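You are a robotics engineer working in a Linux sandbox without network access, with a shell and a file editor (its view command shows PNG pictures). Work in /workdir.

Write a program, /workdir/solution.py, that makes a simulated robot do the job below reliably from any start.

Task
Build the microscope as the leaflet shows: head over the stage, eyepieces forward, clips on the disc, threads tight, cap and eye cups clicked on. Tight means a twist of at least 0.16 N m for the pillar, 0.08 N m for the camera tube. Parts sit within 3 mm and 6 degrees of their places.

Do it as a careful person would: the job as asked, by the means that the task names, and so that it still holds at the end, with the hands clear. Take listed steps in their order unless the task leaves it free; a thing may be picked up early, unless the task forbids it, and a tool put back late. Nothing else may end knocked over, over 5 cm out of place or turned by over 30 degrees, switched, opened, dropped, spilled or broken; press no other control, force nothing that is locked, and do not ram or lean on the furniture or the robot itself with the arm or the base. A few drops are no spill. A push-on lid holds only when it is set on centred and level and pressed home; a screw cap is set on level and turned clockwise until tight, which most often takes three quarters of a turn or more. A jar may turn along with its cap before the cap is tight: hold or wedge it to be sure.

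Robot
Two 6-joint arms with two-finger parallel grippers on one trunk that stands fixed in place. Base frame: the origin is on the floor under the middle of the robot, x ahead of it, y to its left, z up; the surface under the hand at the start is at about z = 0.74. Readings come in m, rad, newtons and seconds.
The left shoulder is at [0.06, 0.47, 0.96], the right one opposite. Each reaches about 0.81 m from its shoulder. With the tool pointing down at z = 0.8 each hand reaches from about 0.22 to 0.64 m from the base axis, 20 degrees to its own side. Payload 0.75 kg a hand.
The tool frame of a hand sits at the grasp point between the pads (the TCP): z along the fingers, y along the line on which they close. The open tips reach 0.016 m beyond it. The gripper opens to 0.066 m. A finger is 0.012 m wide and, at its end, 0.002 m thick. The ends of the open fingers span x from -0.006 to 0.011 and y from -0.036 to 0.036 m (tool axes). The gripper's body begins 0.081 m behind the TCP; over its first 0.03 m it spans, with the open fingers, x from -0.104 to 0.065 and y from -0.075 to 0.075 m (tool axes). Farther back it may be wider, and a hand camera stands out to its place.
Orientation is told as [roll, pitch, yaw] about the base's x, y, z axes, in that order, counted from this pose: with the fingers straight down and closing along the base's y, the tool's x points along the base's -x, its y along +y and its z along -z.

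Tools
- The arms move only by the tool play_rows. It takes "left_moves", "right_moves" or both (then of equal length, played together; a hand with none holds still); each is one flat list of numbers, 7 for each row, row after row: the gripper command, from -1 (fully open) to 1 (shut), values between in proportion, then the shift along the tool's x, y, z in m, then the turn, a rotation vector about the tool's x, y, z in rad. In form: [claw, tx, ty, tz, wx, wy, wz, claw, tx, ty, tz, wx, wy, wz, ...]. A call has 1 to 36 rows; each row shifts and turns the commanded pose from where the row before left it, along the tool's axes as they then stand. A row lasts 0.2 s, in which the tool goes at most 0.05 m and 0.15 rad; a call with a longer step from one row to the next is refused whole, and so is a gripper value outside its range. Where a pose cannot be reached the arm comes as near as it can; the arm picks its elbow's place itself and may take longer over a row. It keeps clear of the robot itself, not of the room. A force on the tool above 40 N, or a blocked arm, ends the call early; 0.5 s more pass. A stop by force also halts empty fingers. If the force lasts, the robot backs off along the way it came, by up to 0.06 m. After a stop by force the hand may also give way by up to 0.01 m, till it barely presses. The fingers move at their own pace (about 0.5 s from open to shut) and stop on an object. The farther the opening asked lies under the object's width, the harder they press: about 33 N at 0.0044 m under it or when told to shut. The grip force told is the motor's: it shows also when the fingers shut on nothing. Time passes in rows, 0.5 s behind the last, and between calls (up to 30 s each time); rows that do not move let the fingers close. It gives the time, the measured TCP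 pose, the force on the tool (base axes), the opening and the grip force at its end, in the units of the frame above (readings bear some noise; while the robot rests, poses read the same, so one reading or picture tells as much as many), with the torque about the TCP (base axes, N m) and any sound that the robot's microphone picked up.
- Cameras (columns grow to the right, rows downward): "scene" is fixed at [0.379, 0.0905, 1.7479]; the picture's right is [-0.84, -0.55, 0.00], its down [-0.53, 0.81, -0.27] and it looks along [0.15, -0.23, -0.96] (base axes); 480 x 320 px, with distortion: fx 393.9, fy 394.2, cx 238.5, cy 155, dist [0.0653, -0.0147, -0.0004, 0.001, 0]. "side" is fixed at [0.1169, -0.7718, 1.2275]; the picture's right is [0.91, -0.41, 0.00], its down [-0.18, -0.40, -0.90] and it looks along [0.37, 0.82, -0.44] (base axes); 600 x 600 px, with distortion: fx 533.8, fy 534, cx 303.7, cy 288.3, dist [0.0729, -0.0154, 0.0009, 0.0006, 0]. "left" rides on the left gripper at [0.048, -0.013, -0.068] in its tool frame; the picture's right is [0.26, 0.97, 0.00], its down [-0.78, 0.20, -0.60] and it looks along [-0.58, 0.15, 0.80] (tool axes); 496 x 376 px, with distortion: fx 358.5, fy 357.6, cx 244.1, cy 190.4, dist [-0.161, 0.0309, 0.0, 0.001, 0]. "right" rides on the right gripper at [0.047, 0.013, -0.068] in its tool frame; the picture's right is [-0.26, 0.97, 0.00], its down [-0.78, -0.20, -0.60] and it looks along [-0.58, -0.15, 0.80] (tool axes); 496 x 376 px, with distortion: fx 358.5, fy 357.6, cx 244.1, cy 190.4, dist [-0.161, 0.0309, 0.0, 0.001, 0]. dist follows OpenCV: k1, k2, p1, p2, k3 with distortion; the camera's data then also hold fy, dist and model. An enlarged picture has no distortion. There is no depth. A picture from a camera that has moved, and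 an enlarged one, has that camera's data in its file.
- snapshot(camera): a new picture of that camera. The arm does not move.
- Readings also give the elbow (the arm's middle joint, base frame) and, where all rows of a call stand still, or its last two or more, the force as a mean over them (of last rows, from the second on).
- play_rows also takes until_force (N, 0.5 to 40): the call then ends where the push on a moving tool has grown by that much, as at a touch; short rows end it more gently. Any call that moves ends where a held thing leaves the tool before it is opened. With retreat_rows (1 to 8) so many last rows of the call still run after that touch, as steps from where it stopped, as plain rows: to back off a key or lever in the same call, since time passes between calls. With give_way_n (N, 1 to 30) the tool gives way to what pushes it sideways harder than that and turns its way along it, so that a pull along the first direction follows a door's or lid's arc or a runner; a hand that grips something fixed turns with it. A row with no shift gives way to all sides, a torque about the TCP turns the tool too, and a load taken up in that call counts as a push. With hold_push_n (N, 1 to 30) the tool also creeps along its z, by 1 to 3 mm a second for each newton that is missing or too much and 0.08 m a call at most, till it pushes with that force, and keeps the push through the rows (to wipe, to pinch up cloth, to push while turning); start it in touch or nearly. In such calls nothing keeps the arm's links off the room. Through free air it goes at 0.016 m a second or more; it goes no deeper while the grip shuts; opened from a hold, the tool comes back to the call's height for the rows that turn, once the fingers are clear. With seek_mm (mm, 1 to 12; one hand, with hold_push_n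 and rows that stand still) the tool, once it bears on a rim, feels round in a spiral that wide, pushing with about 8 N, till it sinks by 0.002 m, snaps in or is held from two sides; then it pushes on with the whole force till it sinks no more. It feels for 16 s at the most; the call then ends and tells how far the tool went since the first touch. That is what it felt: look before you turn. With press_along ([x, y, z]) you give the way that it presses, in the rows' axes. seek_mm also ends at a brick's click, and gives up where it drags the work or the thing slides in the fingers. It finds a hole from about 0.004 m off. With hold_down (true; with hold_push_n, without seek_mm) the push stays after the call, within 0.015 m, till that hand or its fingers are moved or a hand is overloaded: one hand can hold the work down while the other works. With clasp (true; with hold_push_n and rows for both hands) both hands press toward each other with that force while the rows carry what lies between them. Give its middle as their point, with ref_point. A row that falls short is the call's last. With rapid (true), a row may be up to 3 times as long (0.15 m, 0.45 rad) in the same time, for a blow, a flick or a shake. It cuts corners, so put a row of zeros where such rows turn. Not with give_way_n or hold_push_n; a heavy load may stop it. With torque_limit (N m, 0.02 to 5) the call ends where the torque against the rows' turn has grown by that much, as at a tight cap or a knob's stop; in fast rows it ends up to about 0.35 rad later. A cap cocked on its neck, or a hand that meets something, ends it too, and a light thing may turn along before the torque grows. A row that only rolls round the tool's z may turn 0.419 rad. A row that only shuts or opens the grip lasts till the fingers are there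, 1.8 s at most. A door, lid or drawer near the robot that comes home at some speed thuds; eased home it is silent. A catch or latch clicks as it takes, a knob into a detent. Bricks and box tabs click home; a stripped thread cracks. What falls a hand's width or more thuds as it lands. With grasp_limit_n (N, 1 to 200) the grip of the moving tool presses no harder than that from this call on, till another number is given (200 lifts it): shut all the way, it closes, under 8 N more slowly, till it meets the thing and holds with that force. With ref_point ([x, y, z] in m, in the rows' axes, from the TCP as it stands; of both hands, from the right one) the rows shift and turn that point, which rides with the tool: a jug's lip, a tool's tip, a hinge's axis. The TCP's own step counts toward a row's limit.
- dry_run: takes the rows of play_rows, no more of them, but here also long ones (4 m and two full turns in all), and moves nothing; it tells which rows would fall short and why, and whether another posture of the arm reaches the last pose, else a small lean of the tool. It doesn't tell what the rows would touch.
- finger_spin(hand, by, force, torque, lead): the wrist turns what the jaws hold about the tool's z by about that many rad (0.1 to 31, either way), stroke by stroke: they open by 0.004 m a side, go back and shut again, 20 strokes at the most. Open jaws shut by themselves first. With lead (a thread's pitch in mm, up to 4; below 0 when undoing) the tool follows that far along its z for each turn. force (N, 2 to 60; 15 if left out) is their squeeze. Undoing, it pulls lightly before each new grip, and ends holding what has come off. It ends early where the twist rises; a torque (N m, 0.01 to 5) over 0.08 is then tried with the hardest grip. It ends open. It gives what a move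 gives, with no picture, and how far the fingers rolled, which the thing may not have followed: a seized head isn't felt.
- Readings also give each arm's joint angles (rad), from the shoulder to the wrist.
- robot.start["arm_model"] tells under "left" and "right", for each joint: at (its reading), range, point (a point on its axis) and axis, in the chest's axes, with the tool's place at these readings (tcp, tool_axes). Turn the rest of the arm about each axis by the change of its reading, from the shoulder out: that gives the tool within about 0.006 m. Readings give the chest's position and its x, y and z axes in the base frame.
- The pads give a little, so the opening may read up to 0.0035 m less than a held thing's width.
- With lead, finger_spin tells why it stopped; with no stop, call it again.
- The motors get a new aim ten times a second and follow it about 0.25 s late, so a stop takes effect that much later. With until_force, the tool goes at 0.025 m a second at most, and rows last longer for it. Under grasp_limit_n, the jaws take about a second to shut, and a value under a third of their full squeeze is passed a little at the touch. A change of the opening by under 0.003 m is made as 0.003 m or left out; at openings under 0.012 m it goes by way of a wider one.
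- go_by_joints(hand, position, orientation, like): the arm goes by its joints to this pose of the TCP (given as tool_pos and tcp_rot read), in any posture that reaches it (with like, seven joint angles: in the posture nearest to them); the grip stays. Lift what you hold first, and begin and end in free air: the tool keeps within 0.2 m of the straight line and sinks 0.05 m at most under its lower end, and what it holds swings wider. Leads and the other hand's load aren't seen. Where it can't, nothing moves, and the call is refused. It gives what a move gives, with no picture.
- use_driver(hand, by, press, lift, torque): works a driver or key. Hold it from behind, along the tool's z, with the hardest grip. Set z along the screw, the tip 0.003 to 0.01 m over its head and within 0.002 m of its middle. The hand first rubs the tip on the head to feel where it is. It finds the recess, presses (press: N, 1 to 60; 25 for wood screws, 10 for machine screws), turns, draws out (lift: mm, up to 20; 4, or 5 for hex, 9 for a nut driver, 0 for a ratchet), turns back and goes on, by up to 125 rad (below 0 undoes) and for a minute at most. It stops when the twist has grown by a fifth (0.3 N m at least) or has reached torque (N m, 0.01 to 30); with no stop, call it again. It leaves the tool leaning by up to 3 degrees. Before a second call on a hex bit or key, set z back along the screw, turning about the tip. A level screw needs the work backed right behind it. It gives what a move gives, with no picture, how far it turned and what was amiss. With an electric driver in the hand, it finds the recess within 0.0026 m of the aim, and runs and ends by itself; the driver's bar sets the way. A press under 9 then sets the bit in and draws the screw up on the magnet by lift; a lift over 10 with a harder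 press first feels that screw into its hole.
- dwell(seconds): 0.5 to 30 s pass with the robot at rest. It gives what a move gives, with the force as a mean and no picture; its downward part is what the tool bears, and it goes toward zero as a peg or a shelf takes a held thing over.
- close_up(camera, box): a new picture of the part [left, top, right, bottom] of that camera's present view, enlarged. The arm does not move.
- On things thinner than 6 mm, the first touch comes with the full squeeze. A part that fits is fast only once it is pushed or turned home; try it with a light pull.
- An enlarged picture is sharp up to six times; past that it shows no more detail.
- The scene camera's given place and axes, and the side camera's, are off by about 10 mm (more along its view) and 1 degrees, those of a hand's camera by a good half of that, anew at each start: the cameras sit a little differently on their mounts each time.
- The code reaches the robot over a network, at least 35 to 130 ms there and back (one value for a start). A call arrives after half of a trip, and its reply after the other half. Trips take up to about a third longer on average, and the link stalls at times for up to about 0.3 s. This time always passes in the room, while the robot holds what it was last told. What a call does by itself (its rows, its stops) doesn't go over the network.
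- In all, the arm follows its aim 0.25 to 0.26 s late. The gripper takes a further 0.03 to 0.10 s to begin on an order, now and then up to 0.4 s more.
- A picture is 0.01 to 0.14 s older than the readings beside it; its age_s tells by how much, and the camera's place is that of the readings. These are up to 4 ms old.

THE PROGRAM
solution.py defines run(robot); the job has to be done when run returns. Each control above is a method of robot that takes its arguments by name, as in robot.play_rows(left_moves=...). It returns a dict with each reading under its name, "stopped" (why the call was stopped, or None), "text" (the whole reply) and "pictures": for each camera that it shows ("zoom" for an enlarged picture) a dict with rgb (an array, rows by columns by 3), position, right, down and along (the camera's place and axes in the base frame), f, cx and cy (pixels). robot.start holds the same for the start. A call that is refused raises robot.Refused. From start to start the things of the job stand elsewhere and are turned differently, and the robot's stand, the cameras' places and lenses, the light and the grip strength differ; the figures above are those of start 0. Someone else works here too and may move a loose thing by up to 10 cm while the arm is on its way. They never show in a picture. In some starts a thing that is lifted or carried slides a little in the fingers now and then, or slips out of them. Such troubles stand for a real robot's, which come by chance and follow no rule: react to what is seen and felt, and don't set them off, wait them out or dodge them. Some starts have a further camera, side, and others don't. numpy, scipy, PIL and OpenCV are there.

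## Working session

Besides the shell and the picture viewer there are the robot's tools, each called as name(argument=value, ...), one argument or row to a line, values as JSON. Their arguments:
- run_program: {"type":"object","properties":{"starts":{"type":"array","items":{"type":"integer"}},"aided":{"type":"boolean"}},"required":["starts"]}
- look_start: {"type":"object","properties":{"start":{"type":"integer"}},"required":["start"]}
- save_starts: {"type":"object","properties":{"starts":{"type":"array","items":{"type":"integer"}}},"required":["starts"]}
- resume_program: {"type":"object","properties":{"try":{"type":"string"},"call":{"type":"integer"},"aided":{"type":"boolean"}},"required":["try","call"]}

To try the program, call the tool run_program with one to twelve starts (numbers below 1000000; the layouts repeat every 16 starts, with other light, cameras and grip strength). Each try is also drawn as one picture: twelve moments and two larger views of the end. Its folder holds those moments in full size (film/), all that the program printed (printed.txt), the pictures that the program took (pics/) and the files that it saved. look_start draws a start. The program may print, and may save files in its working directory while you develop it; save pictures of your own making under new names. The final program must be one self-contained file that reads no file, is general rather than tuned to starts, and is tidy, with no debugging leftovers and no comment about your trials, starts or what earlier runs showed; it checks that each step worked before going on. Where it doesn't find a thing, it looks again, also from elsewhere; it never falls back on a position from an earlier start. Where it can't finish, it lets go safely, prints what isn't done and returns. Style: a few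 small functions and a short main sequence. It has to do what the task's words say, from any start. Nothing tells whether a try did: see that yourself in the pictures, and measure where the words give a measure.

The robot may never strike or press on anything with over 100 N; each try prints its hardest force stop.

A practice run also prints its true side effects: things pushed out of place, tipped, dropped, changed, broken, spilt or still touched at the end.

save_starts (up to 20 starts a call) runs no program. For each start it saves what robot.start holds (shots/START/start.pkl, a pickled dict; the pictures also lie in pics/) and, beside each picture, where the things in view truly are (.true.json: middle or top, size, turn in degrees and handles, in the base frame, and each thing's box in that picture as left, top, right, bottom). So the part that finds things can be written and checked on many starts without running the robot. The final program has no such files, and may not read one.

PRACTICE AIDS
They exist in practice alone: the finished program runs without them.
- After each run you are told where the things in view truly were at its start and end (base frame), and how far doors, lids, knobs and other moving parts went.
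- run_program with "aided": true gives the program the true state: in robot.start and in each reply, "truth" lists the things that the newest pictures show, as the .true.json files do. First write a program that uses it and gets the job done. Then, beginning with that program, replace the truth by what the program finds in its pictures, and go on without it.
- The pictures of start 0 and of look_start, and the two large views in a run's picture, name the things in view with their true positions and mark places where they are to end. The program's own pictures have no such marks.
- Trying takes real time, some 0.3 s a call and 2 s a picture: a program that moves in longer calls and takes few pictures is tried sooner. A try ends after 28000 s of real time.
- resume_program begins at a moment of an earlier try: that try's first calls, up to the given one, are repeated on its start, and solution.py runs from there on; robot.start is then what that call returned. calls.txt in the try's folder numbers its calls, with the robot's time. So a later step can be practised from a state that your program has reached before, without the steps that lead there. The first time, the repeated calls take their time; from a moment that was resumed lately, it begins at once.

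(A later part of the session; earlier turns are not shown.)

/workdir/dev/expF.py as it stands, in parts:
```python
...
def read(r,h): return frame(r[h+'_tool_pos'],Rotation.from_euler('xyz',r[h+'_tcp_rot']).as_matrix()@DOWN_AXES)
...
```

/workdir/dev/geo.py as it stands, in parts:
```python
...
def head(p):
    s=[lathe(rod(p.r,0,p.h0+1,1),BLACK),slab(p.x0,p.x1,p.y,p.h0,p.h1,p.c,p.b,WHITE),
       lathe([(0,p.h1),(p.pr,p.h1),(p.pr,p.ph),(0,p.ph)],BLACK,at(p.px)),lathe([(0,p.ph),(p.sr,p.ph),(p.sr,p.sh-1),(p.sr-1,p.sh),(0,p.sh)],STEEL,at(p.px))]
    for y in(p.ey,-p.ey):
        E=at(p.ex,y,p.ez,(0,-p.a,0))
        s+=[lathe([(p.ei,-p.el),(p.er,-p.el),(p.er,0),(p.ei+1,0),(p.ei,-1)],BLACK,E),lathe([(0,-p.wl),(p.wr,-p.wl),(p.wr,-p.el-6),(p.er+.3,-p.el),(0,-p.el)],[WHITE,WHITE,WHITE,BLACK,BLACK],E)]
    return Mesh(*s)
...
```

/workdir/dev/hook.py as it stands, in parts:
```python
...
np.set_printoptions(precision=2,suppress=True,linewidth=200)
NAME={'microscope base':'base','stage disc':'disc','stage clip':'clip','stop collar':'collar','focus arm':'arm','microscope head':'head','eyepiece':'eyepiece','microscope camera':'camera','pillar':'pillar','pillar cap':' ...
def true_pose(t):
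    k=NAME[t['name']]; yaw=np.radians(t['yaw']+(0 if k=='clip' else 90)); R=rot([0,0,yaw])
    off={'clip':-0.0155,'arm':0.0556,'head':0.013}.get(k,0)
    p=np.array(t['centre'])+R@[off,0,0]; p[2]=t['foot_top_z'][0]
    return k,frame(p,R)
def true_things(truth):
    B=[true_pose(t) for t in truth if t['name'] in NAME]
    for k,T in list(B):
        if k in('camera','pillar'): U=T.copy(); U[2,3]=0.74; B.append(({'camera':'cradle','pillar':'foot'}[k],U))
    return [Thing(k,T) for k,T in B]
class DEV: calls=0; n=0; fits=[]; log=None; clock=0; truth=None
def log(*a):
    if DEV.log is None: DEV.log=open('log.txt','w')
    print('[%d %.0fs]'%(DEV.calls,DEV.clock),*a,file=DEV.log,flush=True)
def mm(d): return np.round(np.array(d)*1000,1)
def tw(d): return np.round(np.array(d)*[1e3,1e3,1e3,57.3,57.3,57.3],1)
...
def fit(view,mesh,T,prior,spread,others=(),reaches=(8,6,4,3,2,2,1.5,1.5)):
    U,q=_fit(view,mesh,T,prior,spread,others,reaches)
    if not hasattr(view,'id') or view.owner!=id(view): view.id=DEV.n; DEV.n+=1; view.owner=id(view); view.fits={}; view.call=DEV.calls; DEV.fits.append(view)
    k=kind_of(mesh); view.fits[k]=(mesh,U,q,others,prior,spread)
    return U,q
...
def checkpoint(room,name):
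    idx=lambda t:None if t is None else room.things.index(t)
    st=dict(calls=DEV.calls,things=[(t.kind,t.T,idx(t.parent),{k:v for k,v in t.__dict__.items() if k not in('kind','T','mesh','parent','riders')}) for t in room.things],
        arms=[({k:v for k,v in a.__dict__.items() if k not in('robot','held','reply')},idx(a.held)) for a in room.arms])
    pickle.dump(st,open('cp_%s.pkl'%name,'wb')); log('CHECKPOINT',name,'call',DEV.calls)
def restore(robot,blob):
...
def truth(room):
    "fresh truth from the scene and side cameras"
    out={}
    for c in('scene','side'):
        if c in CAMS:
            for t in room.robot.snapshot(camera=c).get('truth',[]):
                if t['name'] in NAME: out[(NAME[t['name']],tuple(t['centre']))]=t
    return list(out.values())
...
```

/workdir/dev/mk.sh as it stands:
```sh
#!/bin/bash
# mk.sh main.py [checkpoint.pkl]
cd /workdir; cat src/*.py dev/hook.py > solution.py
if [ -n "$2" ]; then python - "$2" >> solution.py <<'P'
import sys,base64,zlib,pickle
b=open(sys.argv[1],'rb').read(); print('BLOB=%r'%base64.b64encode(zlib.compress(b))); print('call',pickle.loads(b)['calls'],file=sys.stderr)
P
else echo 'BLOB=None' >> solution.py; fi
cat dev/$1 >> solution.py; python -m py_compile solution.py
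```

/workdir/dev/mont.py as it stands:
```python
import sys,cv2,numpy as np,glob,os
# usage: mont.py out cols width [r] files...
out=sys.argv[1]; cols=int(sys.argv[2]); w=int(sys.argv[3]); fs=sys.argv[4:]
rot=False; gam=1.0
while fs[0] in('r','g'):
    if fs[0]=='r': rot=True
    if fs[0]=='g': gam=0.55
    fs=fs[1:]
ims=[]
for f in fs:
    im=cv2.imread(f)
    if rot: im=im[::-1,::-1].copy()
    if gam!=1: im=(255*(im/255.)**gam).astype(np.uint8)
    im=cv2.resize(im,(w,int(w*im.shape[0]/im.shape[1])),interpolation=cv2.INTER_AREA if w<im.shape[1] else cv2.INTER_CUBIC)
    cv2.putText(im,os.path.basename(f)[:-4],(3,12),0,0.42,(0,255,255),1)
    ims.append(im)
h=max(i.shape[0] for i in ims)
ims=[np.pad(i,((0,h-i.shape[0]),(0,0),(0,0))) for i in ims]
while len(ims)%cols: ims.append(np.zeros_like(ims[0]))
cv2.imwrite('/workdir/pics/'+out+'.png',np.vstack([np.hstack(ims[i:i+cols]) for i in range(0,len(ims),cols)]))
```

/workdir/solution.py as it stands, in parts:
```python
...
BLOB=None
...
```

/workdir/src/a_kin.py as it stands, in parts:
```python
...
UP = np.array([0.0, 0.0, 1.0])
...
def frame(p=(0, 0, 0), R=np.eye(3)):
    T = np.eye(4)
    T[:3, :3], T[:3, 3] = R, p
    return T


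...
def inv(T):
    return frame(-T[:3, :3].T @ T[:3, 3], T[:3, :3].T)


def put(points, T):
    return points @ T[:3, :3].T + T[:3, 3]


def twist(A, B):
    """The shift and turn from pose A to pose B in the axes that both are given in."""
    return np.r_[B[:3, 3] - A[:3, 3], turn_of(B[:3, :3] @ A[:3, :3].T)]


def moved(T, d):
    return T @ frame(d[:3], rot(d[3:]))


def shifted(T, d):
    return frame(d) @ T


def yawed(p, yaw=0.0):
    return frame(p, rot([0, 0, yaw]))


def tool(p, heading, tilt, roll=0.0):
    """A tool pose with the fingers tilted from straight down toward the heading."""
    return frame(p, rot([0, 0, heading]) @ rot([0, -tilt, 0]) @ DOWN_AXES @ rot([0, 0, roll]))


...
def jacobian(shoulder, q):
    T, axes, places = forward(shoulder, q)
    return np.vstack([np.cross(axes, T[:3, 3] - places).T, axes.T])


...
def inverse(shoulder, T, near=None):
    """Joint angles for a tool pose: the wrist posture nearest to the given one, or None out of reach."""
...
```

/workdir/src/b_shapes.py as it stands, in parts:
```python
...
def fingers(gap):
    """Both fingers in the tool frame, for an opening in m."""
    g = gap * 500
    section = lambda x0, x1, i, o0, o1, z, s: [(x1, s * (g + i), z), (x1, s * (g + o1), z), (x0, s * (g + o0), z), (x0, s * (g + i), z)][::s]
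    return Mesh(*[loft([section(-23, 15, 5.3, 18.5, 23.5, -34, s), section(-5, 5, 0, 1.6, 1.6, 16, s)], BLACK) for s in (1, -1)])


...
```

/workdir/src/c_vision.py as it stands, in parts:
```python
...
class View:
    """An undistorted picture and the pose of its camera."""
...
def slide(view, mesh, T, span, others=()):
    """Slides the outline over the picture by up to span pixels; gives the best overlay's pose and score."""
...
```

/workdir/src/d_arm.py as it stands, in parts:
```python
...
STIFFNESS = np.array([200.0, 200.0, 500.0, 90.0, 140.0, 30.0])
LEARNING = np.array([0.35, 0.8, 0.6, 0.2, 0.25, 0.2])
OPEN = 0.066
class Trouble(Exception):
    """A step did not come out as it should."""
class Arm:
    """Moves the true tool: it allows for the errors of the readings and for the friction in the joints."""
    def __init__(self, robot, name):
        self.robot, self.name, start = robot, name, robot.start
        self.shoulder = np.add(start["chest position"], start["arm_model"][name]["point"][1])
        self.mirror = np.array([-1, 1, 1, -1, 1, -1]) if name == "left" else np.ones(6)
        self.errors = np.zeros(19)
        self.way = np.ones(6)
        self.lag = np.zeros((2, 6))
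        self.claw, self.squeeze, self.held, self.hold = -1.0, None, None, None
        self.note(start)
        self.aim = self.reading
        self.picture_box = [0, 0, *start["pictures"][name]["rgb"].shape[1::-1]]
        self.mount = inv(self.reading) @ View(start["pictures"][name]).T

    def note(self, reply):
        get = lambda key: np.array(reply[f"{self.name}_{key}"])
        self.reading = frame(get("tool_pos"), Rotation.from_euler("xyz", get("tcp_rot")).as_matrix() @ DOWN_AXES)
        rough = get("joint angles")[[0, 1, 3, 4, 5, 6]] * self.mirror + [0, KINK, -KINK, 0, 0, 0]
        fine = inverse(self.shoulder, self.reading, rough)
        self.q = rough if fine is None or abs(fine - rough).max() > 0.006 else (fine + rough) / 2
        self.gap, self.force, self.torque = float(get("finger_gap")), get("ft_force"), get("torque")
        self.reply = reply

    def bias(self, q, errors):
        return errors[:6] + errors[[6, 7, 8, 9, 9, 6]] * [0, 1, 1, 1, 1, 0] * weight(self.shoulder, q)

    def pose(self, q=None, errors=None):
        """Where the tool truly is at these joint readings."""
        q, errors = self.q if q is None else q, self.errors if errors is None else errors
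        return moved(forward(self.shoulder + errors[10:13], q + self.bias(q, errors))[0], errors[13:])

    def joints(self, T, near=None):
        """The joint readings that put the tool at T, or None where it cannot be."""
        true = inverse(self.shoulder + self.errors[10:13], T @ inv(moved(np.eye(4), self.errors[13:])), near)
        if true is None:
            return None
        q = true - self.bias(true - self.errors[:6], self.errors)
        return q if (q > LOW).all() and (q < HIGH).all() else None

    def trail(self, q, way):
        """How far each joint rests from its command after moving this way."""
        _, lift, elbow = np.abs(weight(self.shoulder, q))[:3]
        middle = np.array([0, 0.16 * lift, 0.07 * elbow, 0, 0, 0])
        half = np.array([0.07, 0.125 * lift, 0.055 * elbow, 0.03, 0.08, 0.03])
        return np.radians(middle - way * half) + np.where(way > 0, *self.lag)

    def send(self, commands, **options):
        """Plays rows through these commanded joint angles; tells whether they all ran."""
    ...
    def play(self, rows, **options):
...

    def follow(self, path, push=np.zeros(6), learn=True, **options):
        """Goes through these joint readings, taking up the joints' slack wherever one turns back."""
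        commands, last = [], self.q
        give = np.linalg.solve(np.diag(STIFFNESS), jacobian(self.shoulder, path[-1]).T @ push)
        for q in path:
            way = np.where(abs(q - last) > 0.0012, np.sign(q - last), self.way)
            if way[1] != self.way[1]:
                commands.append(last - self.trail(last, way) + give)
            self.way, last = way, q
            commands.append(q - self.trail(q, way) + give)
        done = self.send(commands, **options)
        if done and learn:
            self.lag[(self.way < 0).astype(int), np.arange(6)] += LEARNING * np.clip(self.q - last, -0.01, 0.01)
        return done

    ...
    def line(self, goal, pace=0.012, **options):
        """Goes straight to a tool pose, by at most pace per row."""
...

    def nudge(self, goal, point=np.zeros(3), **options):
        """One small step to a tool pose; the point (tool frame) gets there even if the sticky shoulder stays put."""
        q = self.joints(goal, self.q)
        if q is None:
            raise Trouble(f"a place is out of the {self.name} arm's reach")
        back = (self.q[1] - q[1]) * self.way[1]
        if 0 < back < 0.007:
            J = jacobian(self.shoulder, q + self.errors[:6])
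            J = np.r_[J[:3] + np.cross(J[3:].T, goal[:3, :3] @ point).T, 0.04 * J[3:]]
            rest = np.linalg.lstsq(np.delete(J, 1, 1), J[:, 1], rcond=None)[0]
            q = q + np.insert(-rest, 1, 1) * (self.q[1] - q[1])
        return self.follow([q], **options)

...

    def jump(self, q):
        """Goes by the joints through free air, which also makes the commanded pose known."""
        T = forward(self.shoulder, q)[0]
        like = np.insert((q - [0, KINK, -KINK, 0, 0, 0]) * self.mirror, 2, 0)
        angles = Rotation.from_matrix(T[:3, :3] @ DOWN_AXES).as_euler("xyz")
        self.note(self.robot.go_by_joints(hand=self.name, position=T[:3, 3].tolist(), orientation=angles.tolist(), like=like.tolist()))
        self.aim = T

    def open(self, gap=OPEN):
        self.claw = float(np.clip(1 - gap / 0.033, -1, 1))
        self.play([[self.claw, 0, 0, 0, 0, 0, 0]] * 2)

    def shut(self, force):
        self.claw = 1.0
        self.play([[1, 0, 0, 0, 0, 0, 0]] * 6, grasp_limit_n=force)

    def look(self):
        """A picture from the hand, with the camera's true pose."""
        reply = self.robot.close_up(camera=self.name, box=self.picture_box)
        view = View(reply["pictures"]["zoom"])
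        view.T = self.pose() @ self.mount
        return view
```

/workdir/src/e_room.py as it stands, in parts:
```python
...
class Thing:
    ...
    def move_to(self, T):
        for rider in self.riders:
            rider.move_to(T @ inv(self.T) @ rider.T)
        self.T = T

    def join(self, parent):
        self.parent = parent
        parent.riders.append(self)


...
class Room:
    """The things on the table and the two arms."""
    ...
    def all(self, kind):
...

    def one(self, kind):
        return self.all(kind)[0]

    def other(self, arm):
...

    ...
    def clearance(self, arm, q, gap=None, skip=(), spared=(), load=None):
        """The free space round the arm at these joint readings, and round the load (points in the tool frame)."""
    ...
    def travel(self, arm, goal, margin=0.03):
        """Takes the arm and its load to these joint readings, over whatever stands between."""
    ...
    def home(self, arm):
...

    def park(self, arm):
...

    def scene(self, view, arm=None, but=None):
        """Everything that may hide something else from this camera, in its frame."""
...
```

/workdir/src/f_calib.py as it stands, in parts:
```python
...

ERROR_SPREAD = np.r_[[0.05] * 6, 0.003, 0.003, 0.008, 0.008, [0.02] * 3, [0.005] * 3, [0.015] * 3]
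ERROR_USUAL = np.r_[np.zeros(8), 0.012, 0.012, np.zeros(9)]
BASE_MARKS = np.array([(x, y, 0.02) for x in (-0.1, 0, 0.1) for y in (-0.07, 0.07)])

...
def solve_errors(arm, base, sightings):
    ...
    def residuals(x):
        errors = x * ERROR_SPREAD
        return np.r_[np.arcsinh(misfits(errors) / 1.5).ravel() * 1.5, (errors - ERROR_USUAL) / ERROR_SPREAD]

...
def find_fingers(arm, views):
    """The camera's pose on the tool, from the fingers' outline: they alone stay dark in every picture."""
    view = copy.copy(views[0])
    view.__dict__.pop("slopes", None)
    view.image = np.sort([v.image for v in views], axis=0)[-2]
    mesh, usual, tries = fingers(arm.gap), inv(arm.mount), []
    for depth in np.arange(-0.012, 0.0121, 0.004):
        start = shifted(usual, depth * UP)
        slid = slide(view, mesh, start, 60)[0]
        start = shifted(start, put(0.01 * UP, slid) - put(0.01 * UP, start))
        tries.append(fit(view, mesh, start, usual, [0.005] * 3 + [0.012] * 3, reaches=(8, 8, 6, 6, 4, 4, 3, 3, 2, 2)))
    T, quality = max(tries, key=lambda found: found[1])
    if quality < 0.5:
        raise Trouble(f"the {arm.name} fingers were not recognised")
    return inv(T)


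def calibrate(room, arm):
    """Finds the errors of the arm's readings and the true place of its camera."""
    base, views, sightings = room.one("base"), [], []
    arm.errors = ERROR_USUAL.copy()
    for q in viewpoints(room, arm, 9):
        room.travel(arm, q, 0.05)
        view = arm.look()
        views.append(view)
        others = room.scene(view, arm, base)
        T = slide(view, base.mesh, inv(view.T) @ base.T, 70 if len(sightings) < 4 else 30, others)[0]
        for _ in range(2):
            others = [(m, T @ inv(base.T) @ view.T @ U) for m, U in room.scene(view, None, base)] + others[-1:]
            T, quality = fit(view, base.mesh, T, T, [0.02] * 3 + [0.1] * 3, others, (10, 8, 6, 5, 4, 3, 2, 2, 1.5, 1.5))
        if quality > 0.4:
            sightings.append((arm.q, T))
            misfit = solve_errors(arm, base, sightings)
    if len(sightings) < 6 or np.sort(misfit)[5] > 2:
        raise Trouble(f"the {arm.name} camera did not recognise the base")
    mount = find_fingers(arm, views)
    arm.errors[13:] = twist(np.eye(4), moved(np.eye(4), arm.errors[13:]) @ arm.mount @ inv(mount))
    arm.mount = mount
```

```bash
cd /workdir
python - <<'E'
s=open('/workdir/src/d_arm.py').read()
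a=s.index('    def nudge('); b=s.index('    def jump(')
s=s[:a]+'''    def lean(self, direction):
        """Takes up the slack of the shoulder and the elbow for a move in this direction."""
        way = np.sign(np.linalg.solve(jacobian(self.shoulder, self.q), np.r_[direction, 0, 0, 0]))
        if way[1] != self.way[1]:
            self.send([self.q - self.trail(self.q, way)])
        self.way = way

    def shift(self, step):
        return self.play([[self.claw, *(step @ self.aim[:3, :3]), 0, 0, 0]])

    def feed(self, goal, direction, point=np.zeros(3), short=0.0, steer=0.7, pace=0.008, patience=3):
        """Feeds a point of the tool along a line to its place at the goal; gives the way left where it is blocked."""
        miss = lambda: put(point, goal) - put(point, self.pose())
        self.lean(direction)
        left, stuck = miss() @ direction, 0.0
        for _ in range(90):
            if left < short + 0.0005 or stuck > patience * 0.0015:
                break
            step = np.clip((left - short) / 2.5, 0.0015, pace)
            aside = miss() - left * direction
            if not self.shift(step * direction + steer * np.clip(aside, -0.003, 0.003)):
                break
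            gained, left = left - miss() @ direction, miss() @ direction
            stuck = stuck + step - gained if gained < 0.4 * step else 0.0
        return left - short

    def press(self, direction, force):
        """Pushes with about this force, straight along the direction, and lets up again."""
        give = np.linalg.solve(np.diag(STIFFNESS), jacobian(self.shoulder, self.q)[:3].T @ direction * force)
        aim, heard = inverse(self.shoulder, self.aim, self.q), self.sounds
        if self.send([aim + give * share for share in (0.25, 0.5, 0.7, 0.85, 1, 1, 1)]):
            self.send([aim + give * share for share in (0.6, 0.3, 0)])
        return self.sounds > heard

'''+s[b:]
s=s.replace("def follow(self, path, push=np.zeros(6), learn=True, **options):","def follow(self, path, learn=True, **options):")
s=s.replace("""        give = np.linalg.solve(np.diag(STIFFNESS), jacobian(self.shoulder, path[-1]).T @ push)
        for q in path:""","        for q in path:").replace(" + give)\n            self.way",")\n            self.way").replace("commands.append(q - self.trail(q, way) + give)","commands.append(q - self.trail(q, way))")
s=s.replace("LEARNING = np.array([0.35, 0.8, 0.6, 0.2, 0.25, 0.2])","LEARNING = np.array([0.15, 0.4, 0.25, 0.0, 0.1, 0.0])")
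s=s.replace("self.errors = np.zeros(19)","self.errors = np.zeros(18)")
s=s.replace("errors[[6, 7, 8, 9, 9, 6]] * [0, 1, 1, 1, 1, 0]","np.r_[0, errors[[6, 7, 8, 8]], 0]").replace("errors[10:13]","errors[9:12]").replace("errors[13:]","errors[12:]")
s=s.replace("""        self.mount = inv(self.reading) @ View(start["pictures"][name]).T""","""        self.mount = self.given_mount = inv(self.reading) @ View(start["pictures"][name]).T""")
s=s.replace("""        view.T = self.pose() @ self.mount
""","""        self.q = self.q + np.linalg.solve(jacobian(self.shoulder, self.q), twist(self.reading, view.T @ inv(self.given_mount)))
        self.reading, view.T = view.T @ inv(self.given_mount), self.pose() @ self.mount
""")
s=s.replace("self.claw, self.squeeze, self.held, self.hold = -1.0, None, None, None","self.claw, self.held, self.hold, self.sounds = -1.0, None, None, 0")
s=s.replace("        self.reply = reply\n","        self.reply = reply\n        self.sounds += \"click\" in reply[\"text\"]\n")
open('/workdir/src/d_arm.py','w').write(s)
s=open('/workdir/src/f_calib.py').read()
s=s.replace("np.r_[[0.05] * 6, 0.003, 0.003, 0.008, 0.008, [0.02] * 3, [0.005] * 3, [0.015] * 3]","np.r_[[0.05] * 6, 0.003, 0.003, 0.008, [0.02] * 3, [0.005] * 3, [0.015] * 3]")
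s=s.replace("ERROR_USUAL = np.r_[np.zeros(8), 0.012, 0.012, np.zeros(9)]\n","").replace("(errors - ERROR_USUAL) / ERROR_SPREAD","x").replace("    arm.errors = ERROR_USUAL.copy()\n","").replace("errors[13:]","errors[12:]")
a=s.index("    mesh, usual, tries"); b=s.index("    if quality < 0.5")
s=s[:a]+'''    mesh, usual, tries = fingers(arm.gap), inv(moved(np.eye(4), arm.errors[12:]) @ arm.mount) @ frame(FINGERTIPS), []
    for depth in (-0.003, 0, 0.003):
        start = shifted(usual, depth * UP)
        start = shifted(start, put(0.01 * UP, slide(view, mesh, start, 20)[0]) - put(0.01 * UP, start))
        tries.append(fit(view, mesh, start, usual, [0.002] * 3 + [0.005] * 3, reaches=(8, 8, 6, 6, 4, 4, 3, 3, 2, 2)))
    T, quality = max(tries, key=lambda found: found[1])
'''+s[b:]
s=s.replace("BASE_MARKS =","FINGERTIPS = (0.0039, 0.0, -0.0015)\nBASE_MARKS =")
open('/workdir/src/f_calib.py','w').write(s)
E
cat > src/h_handle.py <<'E'


# ---------------------------------------------------------------- picking up and setting down

STANDING = [0.02, 0.02, 0.0015, 0.004, 0.004, 0.2]
ANY_WAY = np.radians(np.arange(0, 360, 15))


class Grip:
    """How a part is taken: the point between the pads, the width there, the squeeze and the ways the hand may head."""

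    def __init__(self, point, width, force, headings=None, tilts=range(0, 70, 10)):
        self.point, self.width, self.force = np.array(point) / 1000, width / 1000, force
        self.headings, self.tilts = headings, np.radians(tilts)
        self.opening = min(OPEN, self.width + 0.018)

    def poses(self, tips_down):
        """Tool poses in the part's frame; with tips_down the point is how low the fingertips may reach."""
        for heading in [0] if self.headings is None else self.headings:
            for tilt in self.tilts:
                T = tool(self.point, heading, tilt)
                yield T @ frame((0, 0, -0.012)) if tips_down else T


GRIPS = {
    "disc": Grip((0, 0, 8.5), 56, 15),
    "clip": Grip((0, 0, 17), 12.8, 30, ANY_WAY),
    "pillar": Grip((0, 0, 120), 22, 35, tilts=range(40, 95, 10)),
    "collar": Grip((0, 0, 8), 38, 15, tilts=range(30, 70, 10)),
    "arm": Grip((-3, 0, 38), 41.6, 40, [0], range(20, 70, 5)),
    "cap": Grip((0, 0, 8), 26, 25),
    "head": Grip((9, 0, 95), 19, 40, ANY_WAY),
    "tube": Grip((0, 0, 32), 30, 20),
    "camera": Grip((0, 0, 36), 40, 25),
    "eyepiece": Grip((0, 0, 28), 30, 25),
    "cup": Grip((0, 0, 13), 36, 8),
}


def spins(T, free):
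    return [T @ yawed((0, 0, 0), a) for a in ANY_WAY] if free else [T]


def easiest(room, arm, options, grasp, gap, rises, skip, spared, bound):
    """Of several poses of a part, the one that is easiest to hold it at; gives the cost and the pose."""
    ranked = []
    for T in options:
        postures = [arm.joints(shifted(T, rise * T[:3, 2]) @ grasp) for rise in rises] + [arm.joints(T @ grasp @ frame(-0.05 * UP))]
        cost = max(map(strain, postures))
        if cost < bound and max(abs(q - postures[0]).max() for q in postures) < 1.2:
            ranked.append((cost, T, postures))
    best = bound, None
    for cost, T, postures in sorted(ranked, key=lambda option: option[0]):
        if cost < best[0]:
            space = min(room.clearance(arm, q, gap, skip, spared) for q in postures)
            if space > 0.003 and cost + 0.006 / space < best[0]:
                best = cost + 0.006 / space, T
    return best


def plan(room, thing, goal, rise, spared, free=None):
    """The hand and grasp that suit both the part's place and its goal, with the part's pose at both ends."""
    grip, best, choice = GRIPS[thing.kind], 30, None
    round_part = grip.headings is None
    holders = [thing] + [t for t in room.things if t.kind in ("rest", "cradle", "foot")]
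    for arm in room.arms:
        for grasp in grip.poses(True):
            base = 0.4 * (1 + grasp[2, 2])
            cost, end = easiest(room, arm, spins(goal, round_part if free is None else free), grasp, grip.width + 0.008, (0, rise), [thing], spared, best - base)
            if end is not None:
                more, start = easiest(room, arm, spins(thing.T, round_part), grasp, grip.opening, (0, 0.03), [], holders, best - base - cost)
                if start is not None:
                    best, choice = base + cost + more, (arm, grasp, start, end)
    return choice


def locate(room, arm, thing, view, spread=STANDING, span=25):
    """Corrects a thing's pose from a picture; gives the share of its outline that was found."""
    others, prior = room.scene(view, arm, thing), inv(view.T) @ thing.T
    start = slide(view, thing.mesh, prior, span, others)[0] if span else prior
    if span:
        middle, up = put(thing.mesh.middle, start), prior[:3, 2]
        start = shifted(prior, middle * (put(thing.mesh.middle, prior) @ up) / (middle @ up) - put(thing.mesh.middle, prior)) if abs(middle @ up) > 0.3 * np.linalg.norm(middle) else start
    T, quality = fit(view, thing.mesh, start, prior, spread, others, (8, 6, 4, 3, 2, 2, 1.5, 1.5) if span else (4, 3, 2, 2, 1.5, 1.5))
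    if quality > 0.3:
        thing.move_to(view.T @ T)
    return quality


def check_hold(room, arm, view, spread):
    """Corrects the held part's pose in the hand from a picture."""
    thing, prior = arm.held, inv(arm.mount) @ arm.hold
    T, quality = fit(view, thing.mesh, prior, prior, spread, [(fingers(arm.gap), inv(arm.mount))], (12, 10, 8, 6, 4, 3, 2, 2, 1.5, 1.5))
    if quality > 0.3:
        arm.hold = arm.mount @ T
    return quality


def pick(room, arm, thing, grasp):
    grip, hold = GRIPS[thing.kind], inv(grasp)
    spread = STANDING[:5] + [1e-4 if grip.headings is None else 0.2]
    back = lambda distance: thing.T @ grasp @ frame(-distance * UP)
    arm.open()
    room.travel(arm, arm.joints(back(0.075)) if arm.joints(back(0.075)) is not None else arm.joints(back(0.05)))
    if locate(room, arm, thing, arm.look(), spread) < 0.3:
        raise Trouble(f"the {thing.kind} is not where it was")
    arm.line(back(0.035))
    locate(room, arm, thing, arm.look(), [0.002, 0.002, 0.001, 0.004, 0.004, spread[5] / 5], 0)
    arm.open(grip.opening)
    goal = back(0)
    if arm.feed(goal, goal[:3, 2]) > 0.003:
        raise Trouble(f"the fingers did not get round the {thing.kind}")
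    before = arm.pose()
    arm.shut(grip.force)
    arm.held, arm.hold = thing, inv(before) @ thing.T
    arm.hold[1, 3] += -put(grip.point, arm.hold)[1]
    arm.feed(shifted(arm.pose(), 0.025 * UP), UP, steer=0.5, patience=12)
    check_hold(room, arm, arm.look(), [0.002] * 3 + [0.05, 0.05, spread[5] / 4])


def offer(room, arm, target, seat, depth, spread):
    """Brings the held part in line with its seat (a pose on the target) and down to the mouth, which lies depth above it."""
    hold_spread = [0.001] * 3 + [0.02, 0.02, 1e-4 if GRIPS[arm.held.kind].headings is None else 0.02]
    goal = lambda rise: target.T @ seat @ frame(rise * UP) @ inv(arm.hold)
    room.travel(arm, arm.joints(goal(depth + 0.008) @ frame(-0.045 * UP)), 0.02)
    view = arm.look()
    check_hold(room, arm, view, hold_spread)
    if locate(room, arm, target, view, spread, 15) < 0.3:
        raise Trouble(f"the {target.kind} is not where it was")
    axis = (target.T @ seat)[:3, 2]
    arm.line(goal(depth + 0.022))
    arm.line(goal(depth + 0.014))
    arm.feed(goal(depth + 0.007), -axis, arm.hold[:3, 3])
    view = arm.look()
    check_hold(room, arm, view, hold_spread)
    locate(room, arm, target, view, np.minimum(spread, [0.001] * 3 + [0.003] * 2 + [0.01]), 0)
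    arm.feed(goal(depth + 0.001), -axis, arm.hold[:3, 3], pace=0.0015)
    return goal(0), axis


def release(room, arm, rise=0.05):
    thing = arm.held
    thing.move_to(arm.pose() @ arm.hold)
    arm.open(min(OPEN, arm.gap + 0.016))
    arm.held = None
    pose = arm.pose()
    arm.line(pose @ frame(-rise * UP), 0.008)
E
cat > dev/util.py <<'E'
_locate=locate
def locate(room,arm,thing,view,spread=STANDING,span=25):
    T=thing.T.copy(); q=_locate(room,arm,thing,view,spread,span); log(' locate',thing.kind,'v%d q%.2f'%(view.id,q),tw(twist(T,thing.T)),'at',mm(thing.T[:3,3])); return q
_ch=check_hold
def check_hold(room,arm,view,spread):
    T=arm.pose()@arm.hold; q=_ch(room,arm,view,spread); log(' hold',arm.held.kind,'v%d q%.2f'%(view.id,q),tw(twist(T,arm.pose()@arm.hold)),'gap',mm(arm.gap)); return q
_feed=Arm.feed
def feed(s,goal,direction,point=np.zeros(3),*a,**k):
    c=DEV.calls; r=_feed(s,goal,direction,point,*a,**k); log(' feed',DEV.calls-c,'left',mm(r),'miss',mm(put(point,goal)-put(point,s.pose())),tw(twist(s.pose(),goal))[3:],'F',s.force); return r
Arm.feed=feed
_plan=plan
def plan(room,thing,*a,**k):
    t=time.process_time(); c=_plan(room,thing,*a,**k)
    if c:
        hd=lambda T:np.degrees(np.arctan2(T[1,2],T[0,2])).round()
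        log('plan',thing.kind,c[0].name,'tilt',np.degrees(np.arccos(-c[1][2,2])).round(),'q',np.degrees(c[0].joints(c[2]@c[1])).round(),np.degrees(c[0].joints(c[3]@c[1])).round(),'cpu %.1f'%(time.process_time()-t))
    else: log('plan',thing.kind,None)
    return c
def show(room,*kinds):
    for t in truth(room):
        if NAME[t['name']] in kinds:
            k,T=true_pose(t); log('  TRUE',k,mm(T[:3,3]),'yaw',(t['yaw']+90),'tilt',t['tilt'],'z',t['foot_top_z'])
def peek(room,p,tag,half=60):
    if 'side' not in CAMS: return
    s=room.side; d=np.array(p)-s['position']; z=d@s['along']; u=s['cx']+s['f']*(d@s['right'])/z; v=s['cy']+s['f']*(d@s['down'])/z
    im=room.robot.close_up(camera='side',box=[int(a) for a in(u-half,v-half,u+half,v+half)])['pictures']['zoom']['rgb']
    cv2.imwrite('p%04d_%s.jpg'%(DEV.calls,tag),im[:,:,::-1])
def begin(robot,both=True):
    global CAMS
    if BLOB: room=restore(robot,BLOB); room.side=robot.snapshot(camera='side')['pictures']['side']; return room
    CAMS=[c for c in CAMS if c in robot.start['pictures']]
    room=Room(robot); room.side=robot.start['pictures'].get('side')
    for a in room.arms: a.jump(room.home(a))
    room.things=true_things(truth(room)); log([t.kind for t in room.things])
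    for a in room.arms[::-1]:
        calibrate(room,a); log('errors',np.degrees(a.errors[:9]),mm(a.errors[9:12]),tw(a.errors[12:]))
        if a.name=='left': room.park(a)
    checkpoint(room,'cal'); return room
def M(x=0,y=0,z=0,yaw=0): return yawed(np.array([x,y,z])/1000,np.radians(yaw))
E
sed -i 's#cat src/\*.py dev/hook.py#cat src/*.py dev/hook.py dev/util.py#' dev/mk.sh
cat > dev/m3.py <<'E'
def transfer(room,thing,target,seat,depth,spread=STANDING,force=0,free=None):
    arm,grasp,start,end=plan(room,thing,target.T@seat,depth+.02,[target],free)
    room.park(room.other(arm)); thing.T=start; seat=inv(target.T)@end
    pick(room,arm,thing,grasp)
    goal,axis=offer(room,arm,target,seat,depth,spread)
    peek(room,(goal@arm.hold)[:3,3],'mouth')
    arm.feed(goal,-axis,arm.hold[:3,3],short=-.003,steer=0,pace=.003)
    show(room,thing.kind)
    if force:
        for f in force:
            log('press',f,arm.press(-axis,f),mm(put(arm.hold[:3,3],goal)-put(arm.hold[:3,3],arm.pose())),arm.force)
        show(room,thing.kind)
    peek(room,(goal@arm.hold)[:3,3],'in')
    release(room,arm); thing.join(target)
    locate(room,arm,thing,arm.look(),[.003]*3+[.05,.05,.05],0); log('SEAT',tw(twist(np.eye(4),inv(target.T@seat)@thing.T)))
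    show(room,thing.kind,'base'); checkpoint(room,thing.kind)
def main(robot):
    room=begin(robot); base=room.one('base')
    transfer(room,room.one('disc'),base,M(-28,0,20),.003)
    for clip,s in zip(sorted(room.all('clip'),key=lambda t:-t.T[1,3]),(1,-1)):
        transfer(room,clip,base,M(-28,53.5*s,22,-90*s),.008,force=(8,16,24))
E
dev/mk.sh m3.py
```

```text
(no output)
```

run_program(
  starts=[4],
  aided=true,
)

```text
start 4: the program ran to its end; ended at 242 s after 196 calls; force stops 0; side effects: none; picture: runs/013_start4/film.png
truly, at the start (base frame, m): microscope base middle [0.507, -0.052, 0.759], turned -94.0 degrees; stage disc middle [0.266, 0.066, 0.744], turned -88.0 degrees; stage clip middle [0.339, 0.054, 0.759], turned 174.0 degrees; stage clip middle [0.335, 0.008, 0.759], turned 174.0 degrees; stop collar middle [0.266, -0.06, 0.747], turned -91.0 degrees; focus arm middle [0.532, -0.208, 0.766], turned -76.0 degrees; microscope head middle [0.523, 0.112, 0.8], turned -93.0 degrees; eyepiece middle [0.345, -0.051, 0.765], turned -96.0 degrees; eyepiece middle [0.339, -0.111, 0.765], turned -96.0 degrees; microscope camera middle [0.656, -0.223, 0.767], turned -93.0 degrees; pillar middle [0.661, 0.095, 0.837], turned -53.0 degrees; pillar cap middle [0.359, -0.184, 0.748], turned -83.0 degrees; eye cup middle [0.239, -0.165, 0.748], turned -67.0 degrees; eye cup middle [0.253, -0.246, 0.748], turned -98.0 degrees; camera tube middle [0.367, -0.259, 0.762], turned -97.0 degrees; eyepiece rest middle [0.347, -0.031, 0.748], turned -96.0 degrees
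truly, at the end (base frame, m): microscope base middle [0.507, -0.052, 0.759], turned -94.0 degrees; stage disc middle [0.48, -0.05, 0.766], turned -138.0 degrees; stage clip middle [0.481, -0.009, 0.774], turned -103.0 degrees; stage clip middle [0.475, -0.089, 0.774], turned 91.0 degrees; stop collar middle [0.266, -0.06, 0.747], turned -91.0 degrees; focus arm middle [0.532, -0.208, 0.766], turned -76.0 degrees; microscope head middle [0.523, 0.112, 0.8], turned -93.0 degrees; eyepiece middle [0.344, -0.051, 0.765], turned -95.0 degrees; eyepiece middle [0.339, -0.111, 0.765], turned -95.0 degrees; microscope camera middle [0.656, -0.223, 0.767], turned -93.0 degrees; pillar middle [0.661, 0.095, 0.837], turned -53.0 degrees; pillar cap middle [0.359, -0.184, 0.748], turned -83.0 degrees; eye cup middle [0.239, -0.165, 0.748], turned -67.0 degrees; eye cup middle [0.253, -0.246, 0.748], turned -98.0 degrees; camera tube middle [0.367, -0.259, 0.762], turned -97.0 degrees; eyepiece rest middle [0.346, -0.032, 0.748], turned -95.0 degrees
```

```bash
cd /workdir; cut -c1-200 runs/013_start4/log.txt
```

```text
[4 6s] ['base', 'disc', 'clip', 'clip', 'collar', 'arm', 'head', 'eyepiece', 'eyepiece', 'camera', 'pillar', 'cap', 'cup', 'cup', 'tube', 'cradle', 'foot']
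[22 52s] errors [ 0.51 -0.26  0.13 -1.58  0.74  2.6   0.02 -0.06  0.28] [ 1.5 -0.8 -0.1] [ 3.7 -0.6 -0.8  0.   0.1  0. ]
[41 96s] errors [-1.26 -0.72  0.8   4.73  3.14 -2.55  0.03 -0.19 -0.23] [13.3 -7.1 -3. ] [ 3.7  0.7 -0.7  0.  -0.1  0.1]
[41 96s] CHECKPOINT cal call 41
[41 96s] plan disc right tilt 20.0 q [ 66.  64.  55.  17.  49. -67.] [ 45.  60.  59.   8.  41. -33.] cpu 1.2
[44 104s]  locate disc v20 q0.83 [-1.9 -1.9  0.6  0.1  0.   0. ] at [264.1  64.1 740.6]
[46 106s]  locate disc v21 q0.78 [-0.2 -0.8 -0.6  0.   0.   0. ] at [263.9  63.3 740. ]
[55 114s]  feed 8 left 0.3 miss [-0.4 -0.9 -0.5] [ 0.2  0.6 -0.2] F [-1.3 -2.7  1. ]
[63 121s]  feed 7 left 0.5 miss [-0.9 -1.   0.5] [ 0.8 -0.1 -0.3] F [ 0.5  0.8 -2.5]
[64 121s]  hold disc v22 q0.77 [ 0.1 -0.2  0.9  0.6  0.3 -0. ] gap 54.6
[66 125s]  hold disc v23 q0.63 [ 0.1  0.1  0.  -0.1  0.2 -0. ] gap 54.6
[66 125s]  locate base v23 q0.66 [-0.3  0.  -0.5 -0.   0.1 -0.2] at [506.7 -52.  739.5]
[73 131s]  feed 5 left -2.0 miss [0.8 0.  2. ] [-0.   0.5  0.2] F [1.7 0.8 1.3]
[74 131s]  hold disc v24 q0.65 [ 0.1  0.1 -0.2  0.2 -0.3  0. ] gap 54.6
[74 131s]  locate base v24 q0.56 [ 0.1 -0.1  0.8  0.1 -0.   0.3] at [506.8 -52.1 740.2]
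[78 134s]  feed 4 left -1.3 miss [1.2 0.9 1.3] [-0.1  0.8  0.2] F [-1.5 -1.3  1.6]
[83 137s]  feed 4 left 3.7 miss [ 0.2 -0.4 -0.7] [-0.4  0.9  0.4] F [-4.1 -4.9  7.5]
[85 137s]   TRUE disc [479. -49. 762.] yaw -49.0 tilt 0 z [0.762, 0.772]
[89 141s]  locate disc v25 q0.90 [ 0.6 -0.9  0.5 -0.3  0.9 -0. ] at [479.2 -50.7 761.5]
[89 141s] SEAT [-0.4 -0.5  1.3  0.  -0.1 -0.4]
[91 141s]   TRUE base [507. -52. 740.] yaw -4.0 tilt 0 z [0.74, 0.779]
[91 141s]   TRUE disc [480. -50. 762.] yaw -48.0 tilt 0 z [0.762, 0.771]
[91 141s] CHECKPOINT disc call 91
[91 141s] plan clip right tilt 30.0 q [ 73.  71.  40. -37.  62.  93.] [ 44.  66.  48.  23.  44. -56.] cpu 0.8
[94 149s]  locate clip v26 q0.73 [-2.6 -0.9 -0.4 -0.  -0.   0.6] at [351.9  51.5 747.6]
[96 150s]  locate clip v27 q0.67 [ 0.1 -0.1 -0.2 -0.  -0.  -0. ] at [352.   51.5 747.4]
[105 159s]  feed 8 left -1.2 miss [0.  0.1 1.4] [ 0.3 -0.2 -0.2] F [0.3 2.1 0.6]
[114 168s]  feed 8 left -1.9 miss [ 0.  -1.1 -1.9] [ 0.4 -0.6 -0.3] F [ 0.4 -0.7 -2.3]
[115 168s]  hold clip v28 q0.72 [ 0.6 -0.2 -0.3  0.7 -1.2 -0. ] gap 11.3
[117 175s]  hold clip v29 q0.72 [ 0.   0.3 -0.2 -0.3  0.1 -0.1] gap 11.3
[117 175s]  locate base v29 q0.71 [-0.4 -0.2 -0.8 -0.1 -0.1 -0.3] at [506.4 -52.3 739.4]
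[122 179s]  feed 3 left -3.9 miss [1.8 2.2 3.9] [ 0.5 -0.3 -0.2] F [-4.9 -3.7  1. ]
[123 179s]  hold clip v30 q0.74 [ 0.   0.1 -0.1  0.   0.1 -0. ] gap 11.3
[123 179s]  locate base v30 q0.74 [-0.1 -0.   0.3  0.   0.   0. ] at [506.2 -52.3 739.7]
[124 180s]  feed 1 left -0.2 miss [0.2 0.8 0.2] [ 0.4 -0.3 -0.2] F [-3.9 -5.1  0.5]
[127 182s]  feed 2 left 10.9 miss [-0.6 -0.3 -7.9] [ 0.1 -0.2 -0.1] F [-3.3 -2.5  2.9]
[129 182s]   TRUE clip [484.4   3.4 771. ] yaw -5.0 tilt 2 z [0.771, 0.794]
[129 182s]   TRUE clip [349.4   6.6 748. ] yaw 265.0 tilt 0 z [0.748, 0.77]
[131 185s] press 8 False [-1.5 -2.4 -6.3] [1.1 0.8 7.2]
[133 188s] press 16 False [-0.9 -2.7 -5.3] [0.3 1.2 2.2]
[135 192s] press 24 False [-0.  -0.9  2.6] [1.7 0.6 3. ]
[137 192s]   TRUE clip [483.    6.2 769. ] yaw -11.0 tilt 11 z [0.769, 0.799]
[137 192s]   TRUE clip [349.4   6.6 748. ] yaw 265.0 tilt 0 z [0.748, 0.77]
[141 195s]  locate clip v31 q0.16 [0. 0. 0. 0. 0. 0.] at [482.3   4.1 759.1]
[141 195s] SEAT [-0.9 -0.1 -2.6 -0.5 -0.4  0. ]
[143 195s]   TRUE base [507. -52. 740.] yaw -4.0 tilt 0 z [0.74, 0.779]
[143 195s]   TRUE clip [484.5   6.1 763. ] yaw -13.0 tilt 0 z [0.763, 0.785]
[143 195s]   TRUE clip [349.4   6.6 748. ] yaw 265.0 tilt 0 z [0.748, 0.77]
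[143 195s] CHECKPOINT clip call 143
[143 195s] plan clip right tilt 10.0 q [ 60.  60.  59.   1.  50. -26.] [ 47.  58.  59. -14.  54.  57.] cpu 1.1
[146 200s]  locate clip v32 q0.75 [-2.2 -1.9 -0.2 -0.   0.  -0.1] at [348.2   4.5 747.8]
[148 201s]  locate clip v33 q0.70 [-0.4  0.3 -0.2  0.  -0.   0.4] at [347.8   4.8 747.7]
[158 210s]  feed 9 left -1.3 miss [-0.1 -1.3  1.1] [ 0.4 -0.   0.3] F [0.7 1.9 1.1]
[166 217s]  feed 7 left -0.7 miss [-0.7 -0.9 -0.7] [ 0.1 -0.  -0.3] F [ 0.6  0.4 -2.2]
[167 217s]  hold clip v34 q0.66 [ 0.4  1.  -0.2  0.4 -0.4 -0. ] gap 11.4
[169 221s]  hold clip v35 q0.69 [ 0.2 -0.1 -0.3 -0.1  0.   0.1] gap 11.4
[169 221s]  locate base v35 q0.61 [ 1.5 -0.2 -0.4 -0.  -0.   0.2] at [507.8 -52.4 739.3]
[174 226s]  feed 3 left -0.8 miss [0.8 1.  0.8] [ 0.2 -0.2 -0.2] F [-0.2 -0.4  0.3]
[175 226s]  hold clip v36 q0.72 [ 0.   0.  -0.1  0.  -0.1 -0. ] gap 11.4
[175 226s]  locate base v36 q0.47 [ 0.   1.  -0.1  0.  -0.   0. ] at [507.8 -51.4 739.2]
[177 227s]  feed 2 left -1.0 miss [1.1 2.4 1. ] [ 0.5 -0.4 -0. ] F [-3.5 -4.5  0.7]
[180 229s]  feed 2 left 9.8 miss [ 0.2  2.2 -6.8] [ 0.6 -0.3  0. ] F [-4.3 -4.   5.4]
[182 229s]   TRUE clip [484.5   6.1 763. ] yaw -13.0 tilt 0 z [0.763, 0.785]
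[182 229s]   TRUE clip [ 474.9 -103.5  770. ] yaw 176.0 tilt 1 z [0.77, 0.793]
[184 232s] press 8 False [-0.7  3.8  1.5] [-2.6 -2.5  1. ]
[186 236s] press 16 False [-0.5  3.3  1.7] [-0.8 -1.4  3.8]
[188 239s] press 24 False [-0.5  3.3  1.7] [-3.4 -2.5  7.1]
[190 239s]   TRUE clip [484.5   6.1 763. ] yaw -13.0 tilt 0 z [0.763, 0.785]
[190 239s]   TRUE clip [ 475.5 -104.5  763. ] yaw 182.0 tilt 0 z [0.763, 0.785]
[194 242s]  locate clip v37 q0.56 [-0.9 -0.6 -0.6  0.3  0.2  1.2] at [ 475.6 -106.8  758.9]
[194 242s] SEAT [-4.   0.2 -2.4  0.8  0.7  0.9]
[196 242s]   TRUE base [507. -52. 740.] yaw -4.0 tilt 0 z [0.74, 0.779]
[196 242s]   TRUE clip [484.5   6.1 763. ] yaw -13.0 tilt 0 z [0.763, 0.785]
[196 242s]   TRUE clip [ 475.3 -104.5  763. ] yaw 181.0 tilt 0 z [0.763, 0.785]
[196 242s] CHECKPOINT clip call 196
```

```bash
cd /workdir; python dev/mont.py a 4 480 runs/013_start4/v02[2-5].jpg runs/013_start4/v0{28,30,31,37}.jpg runs/013_start4/p*.jpg
```

```text
(no output)
```

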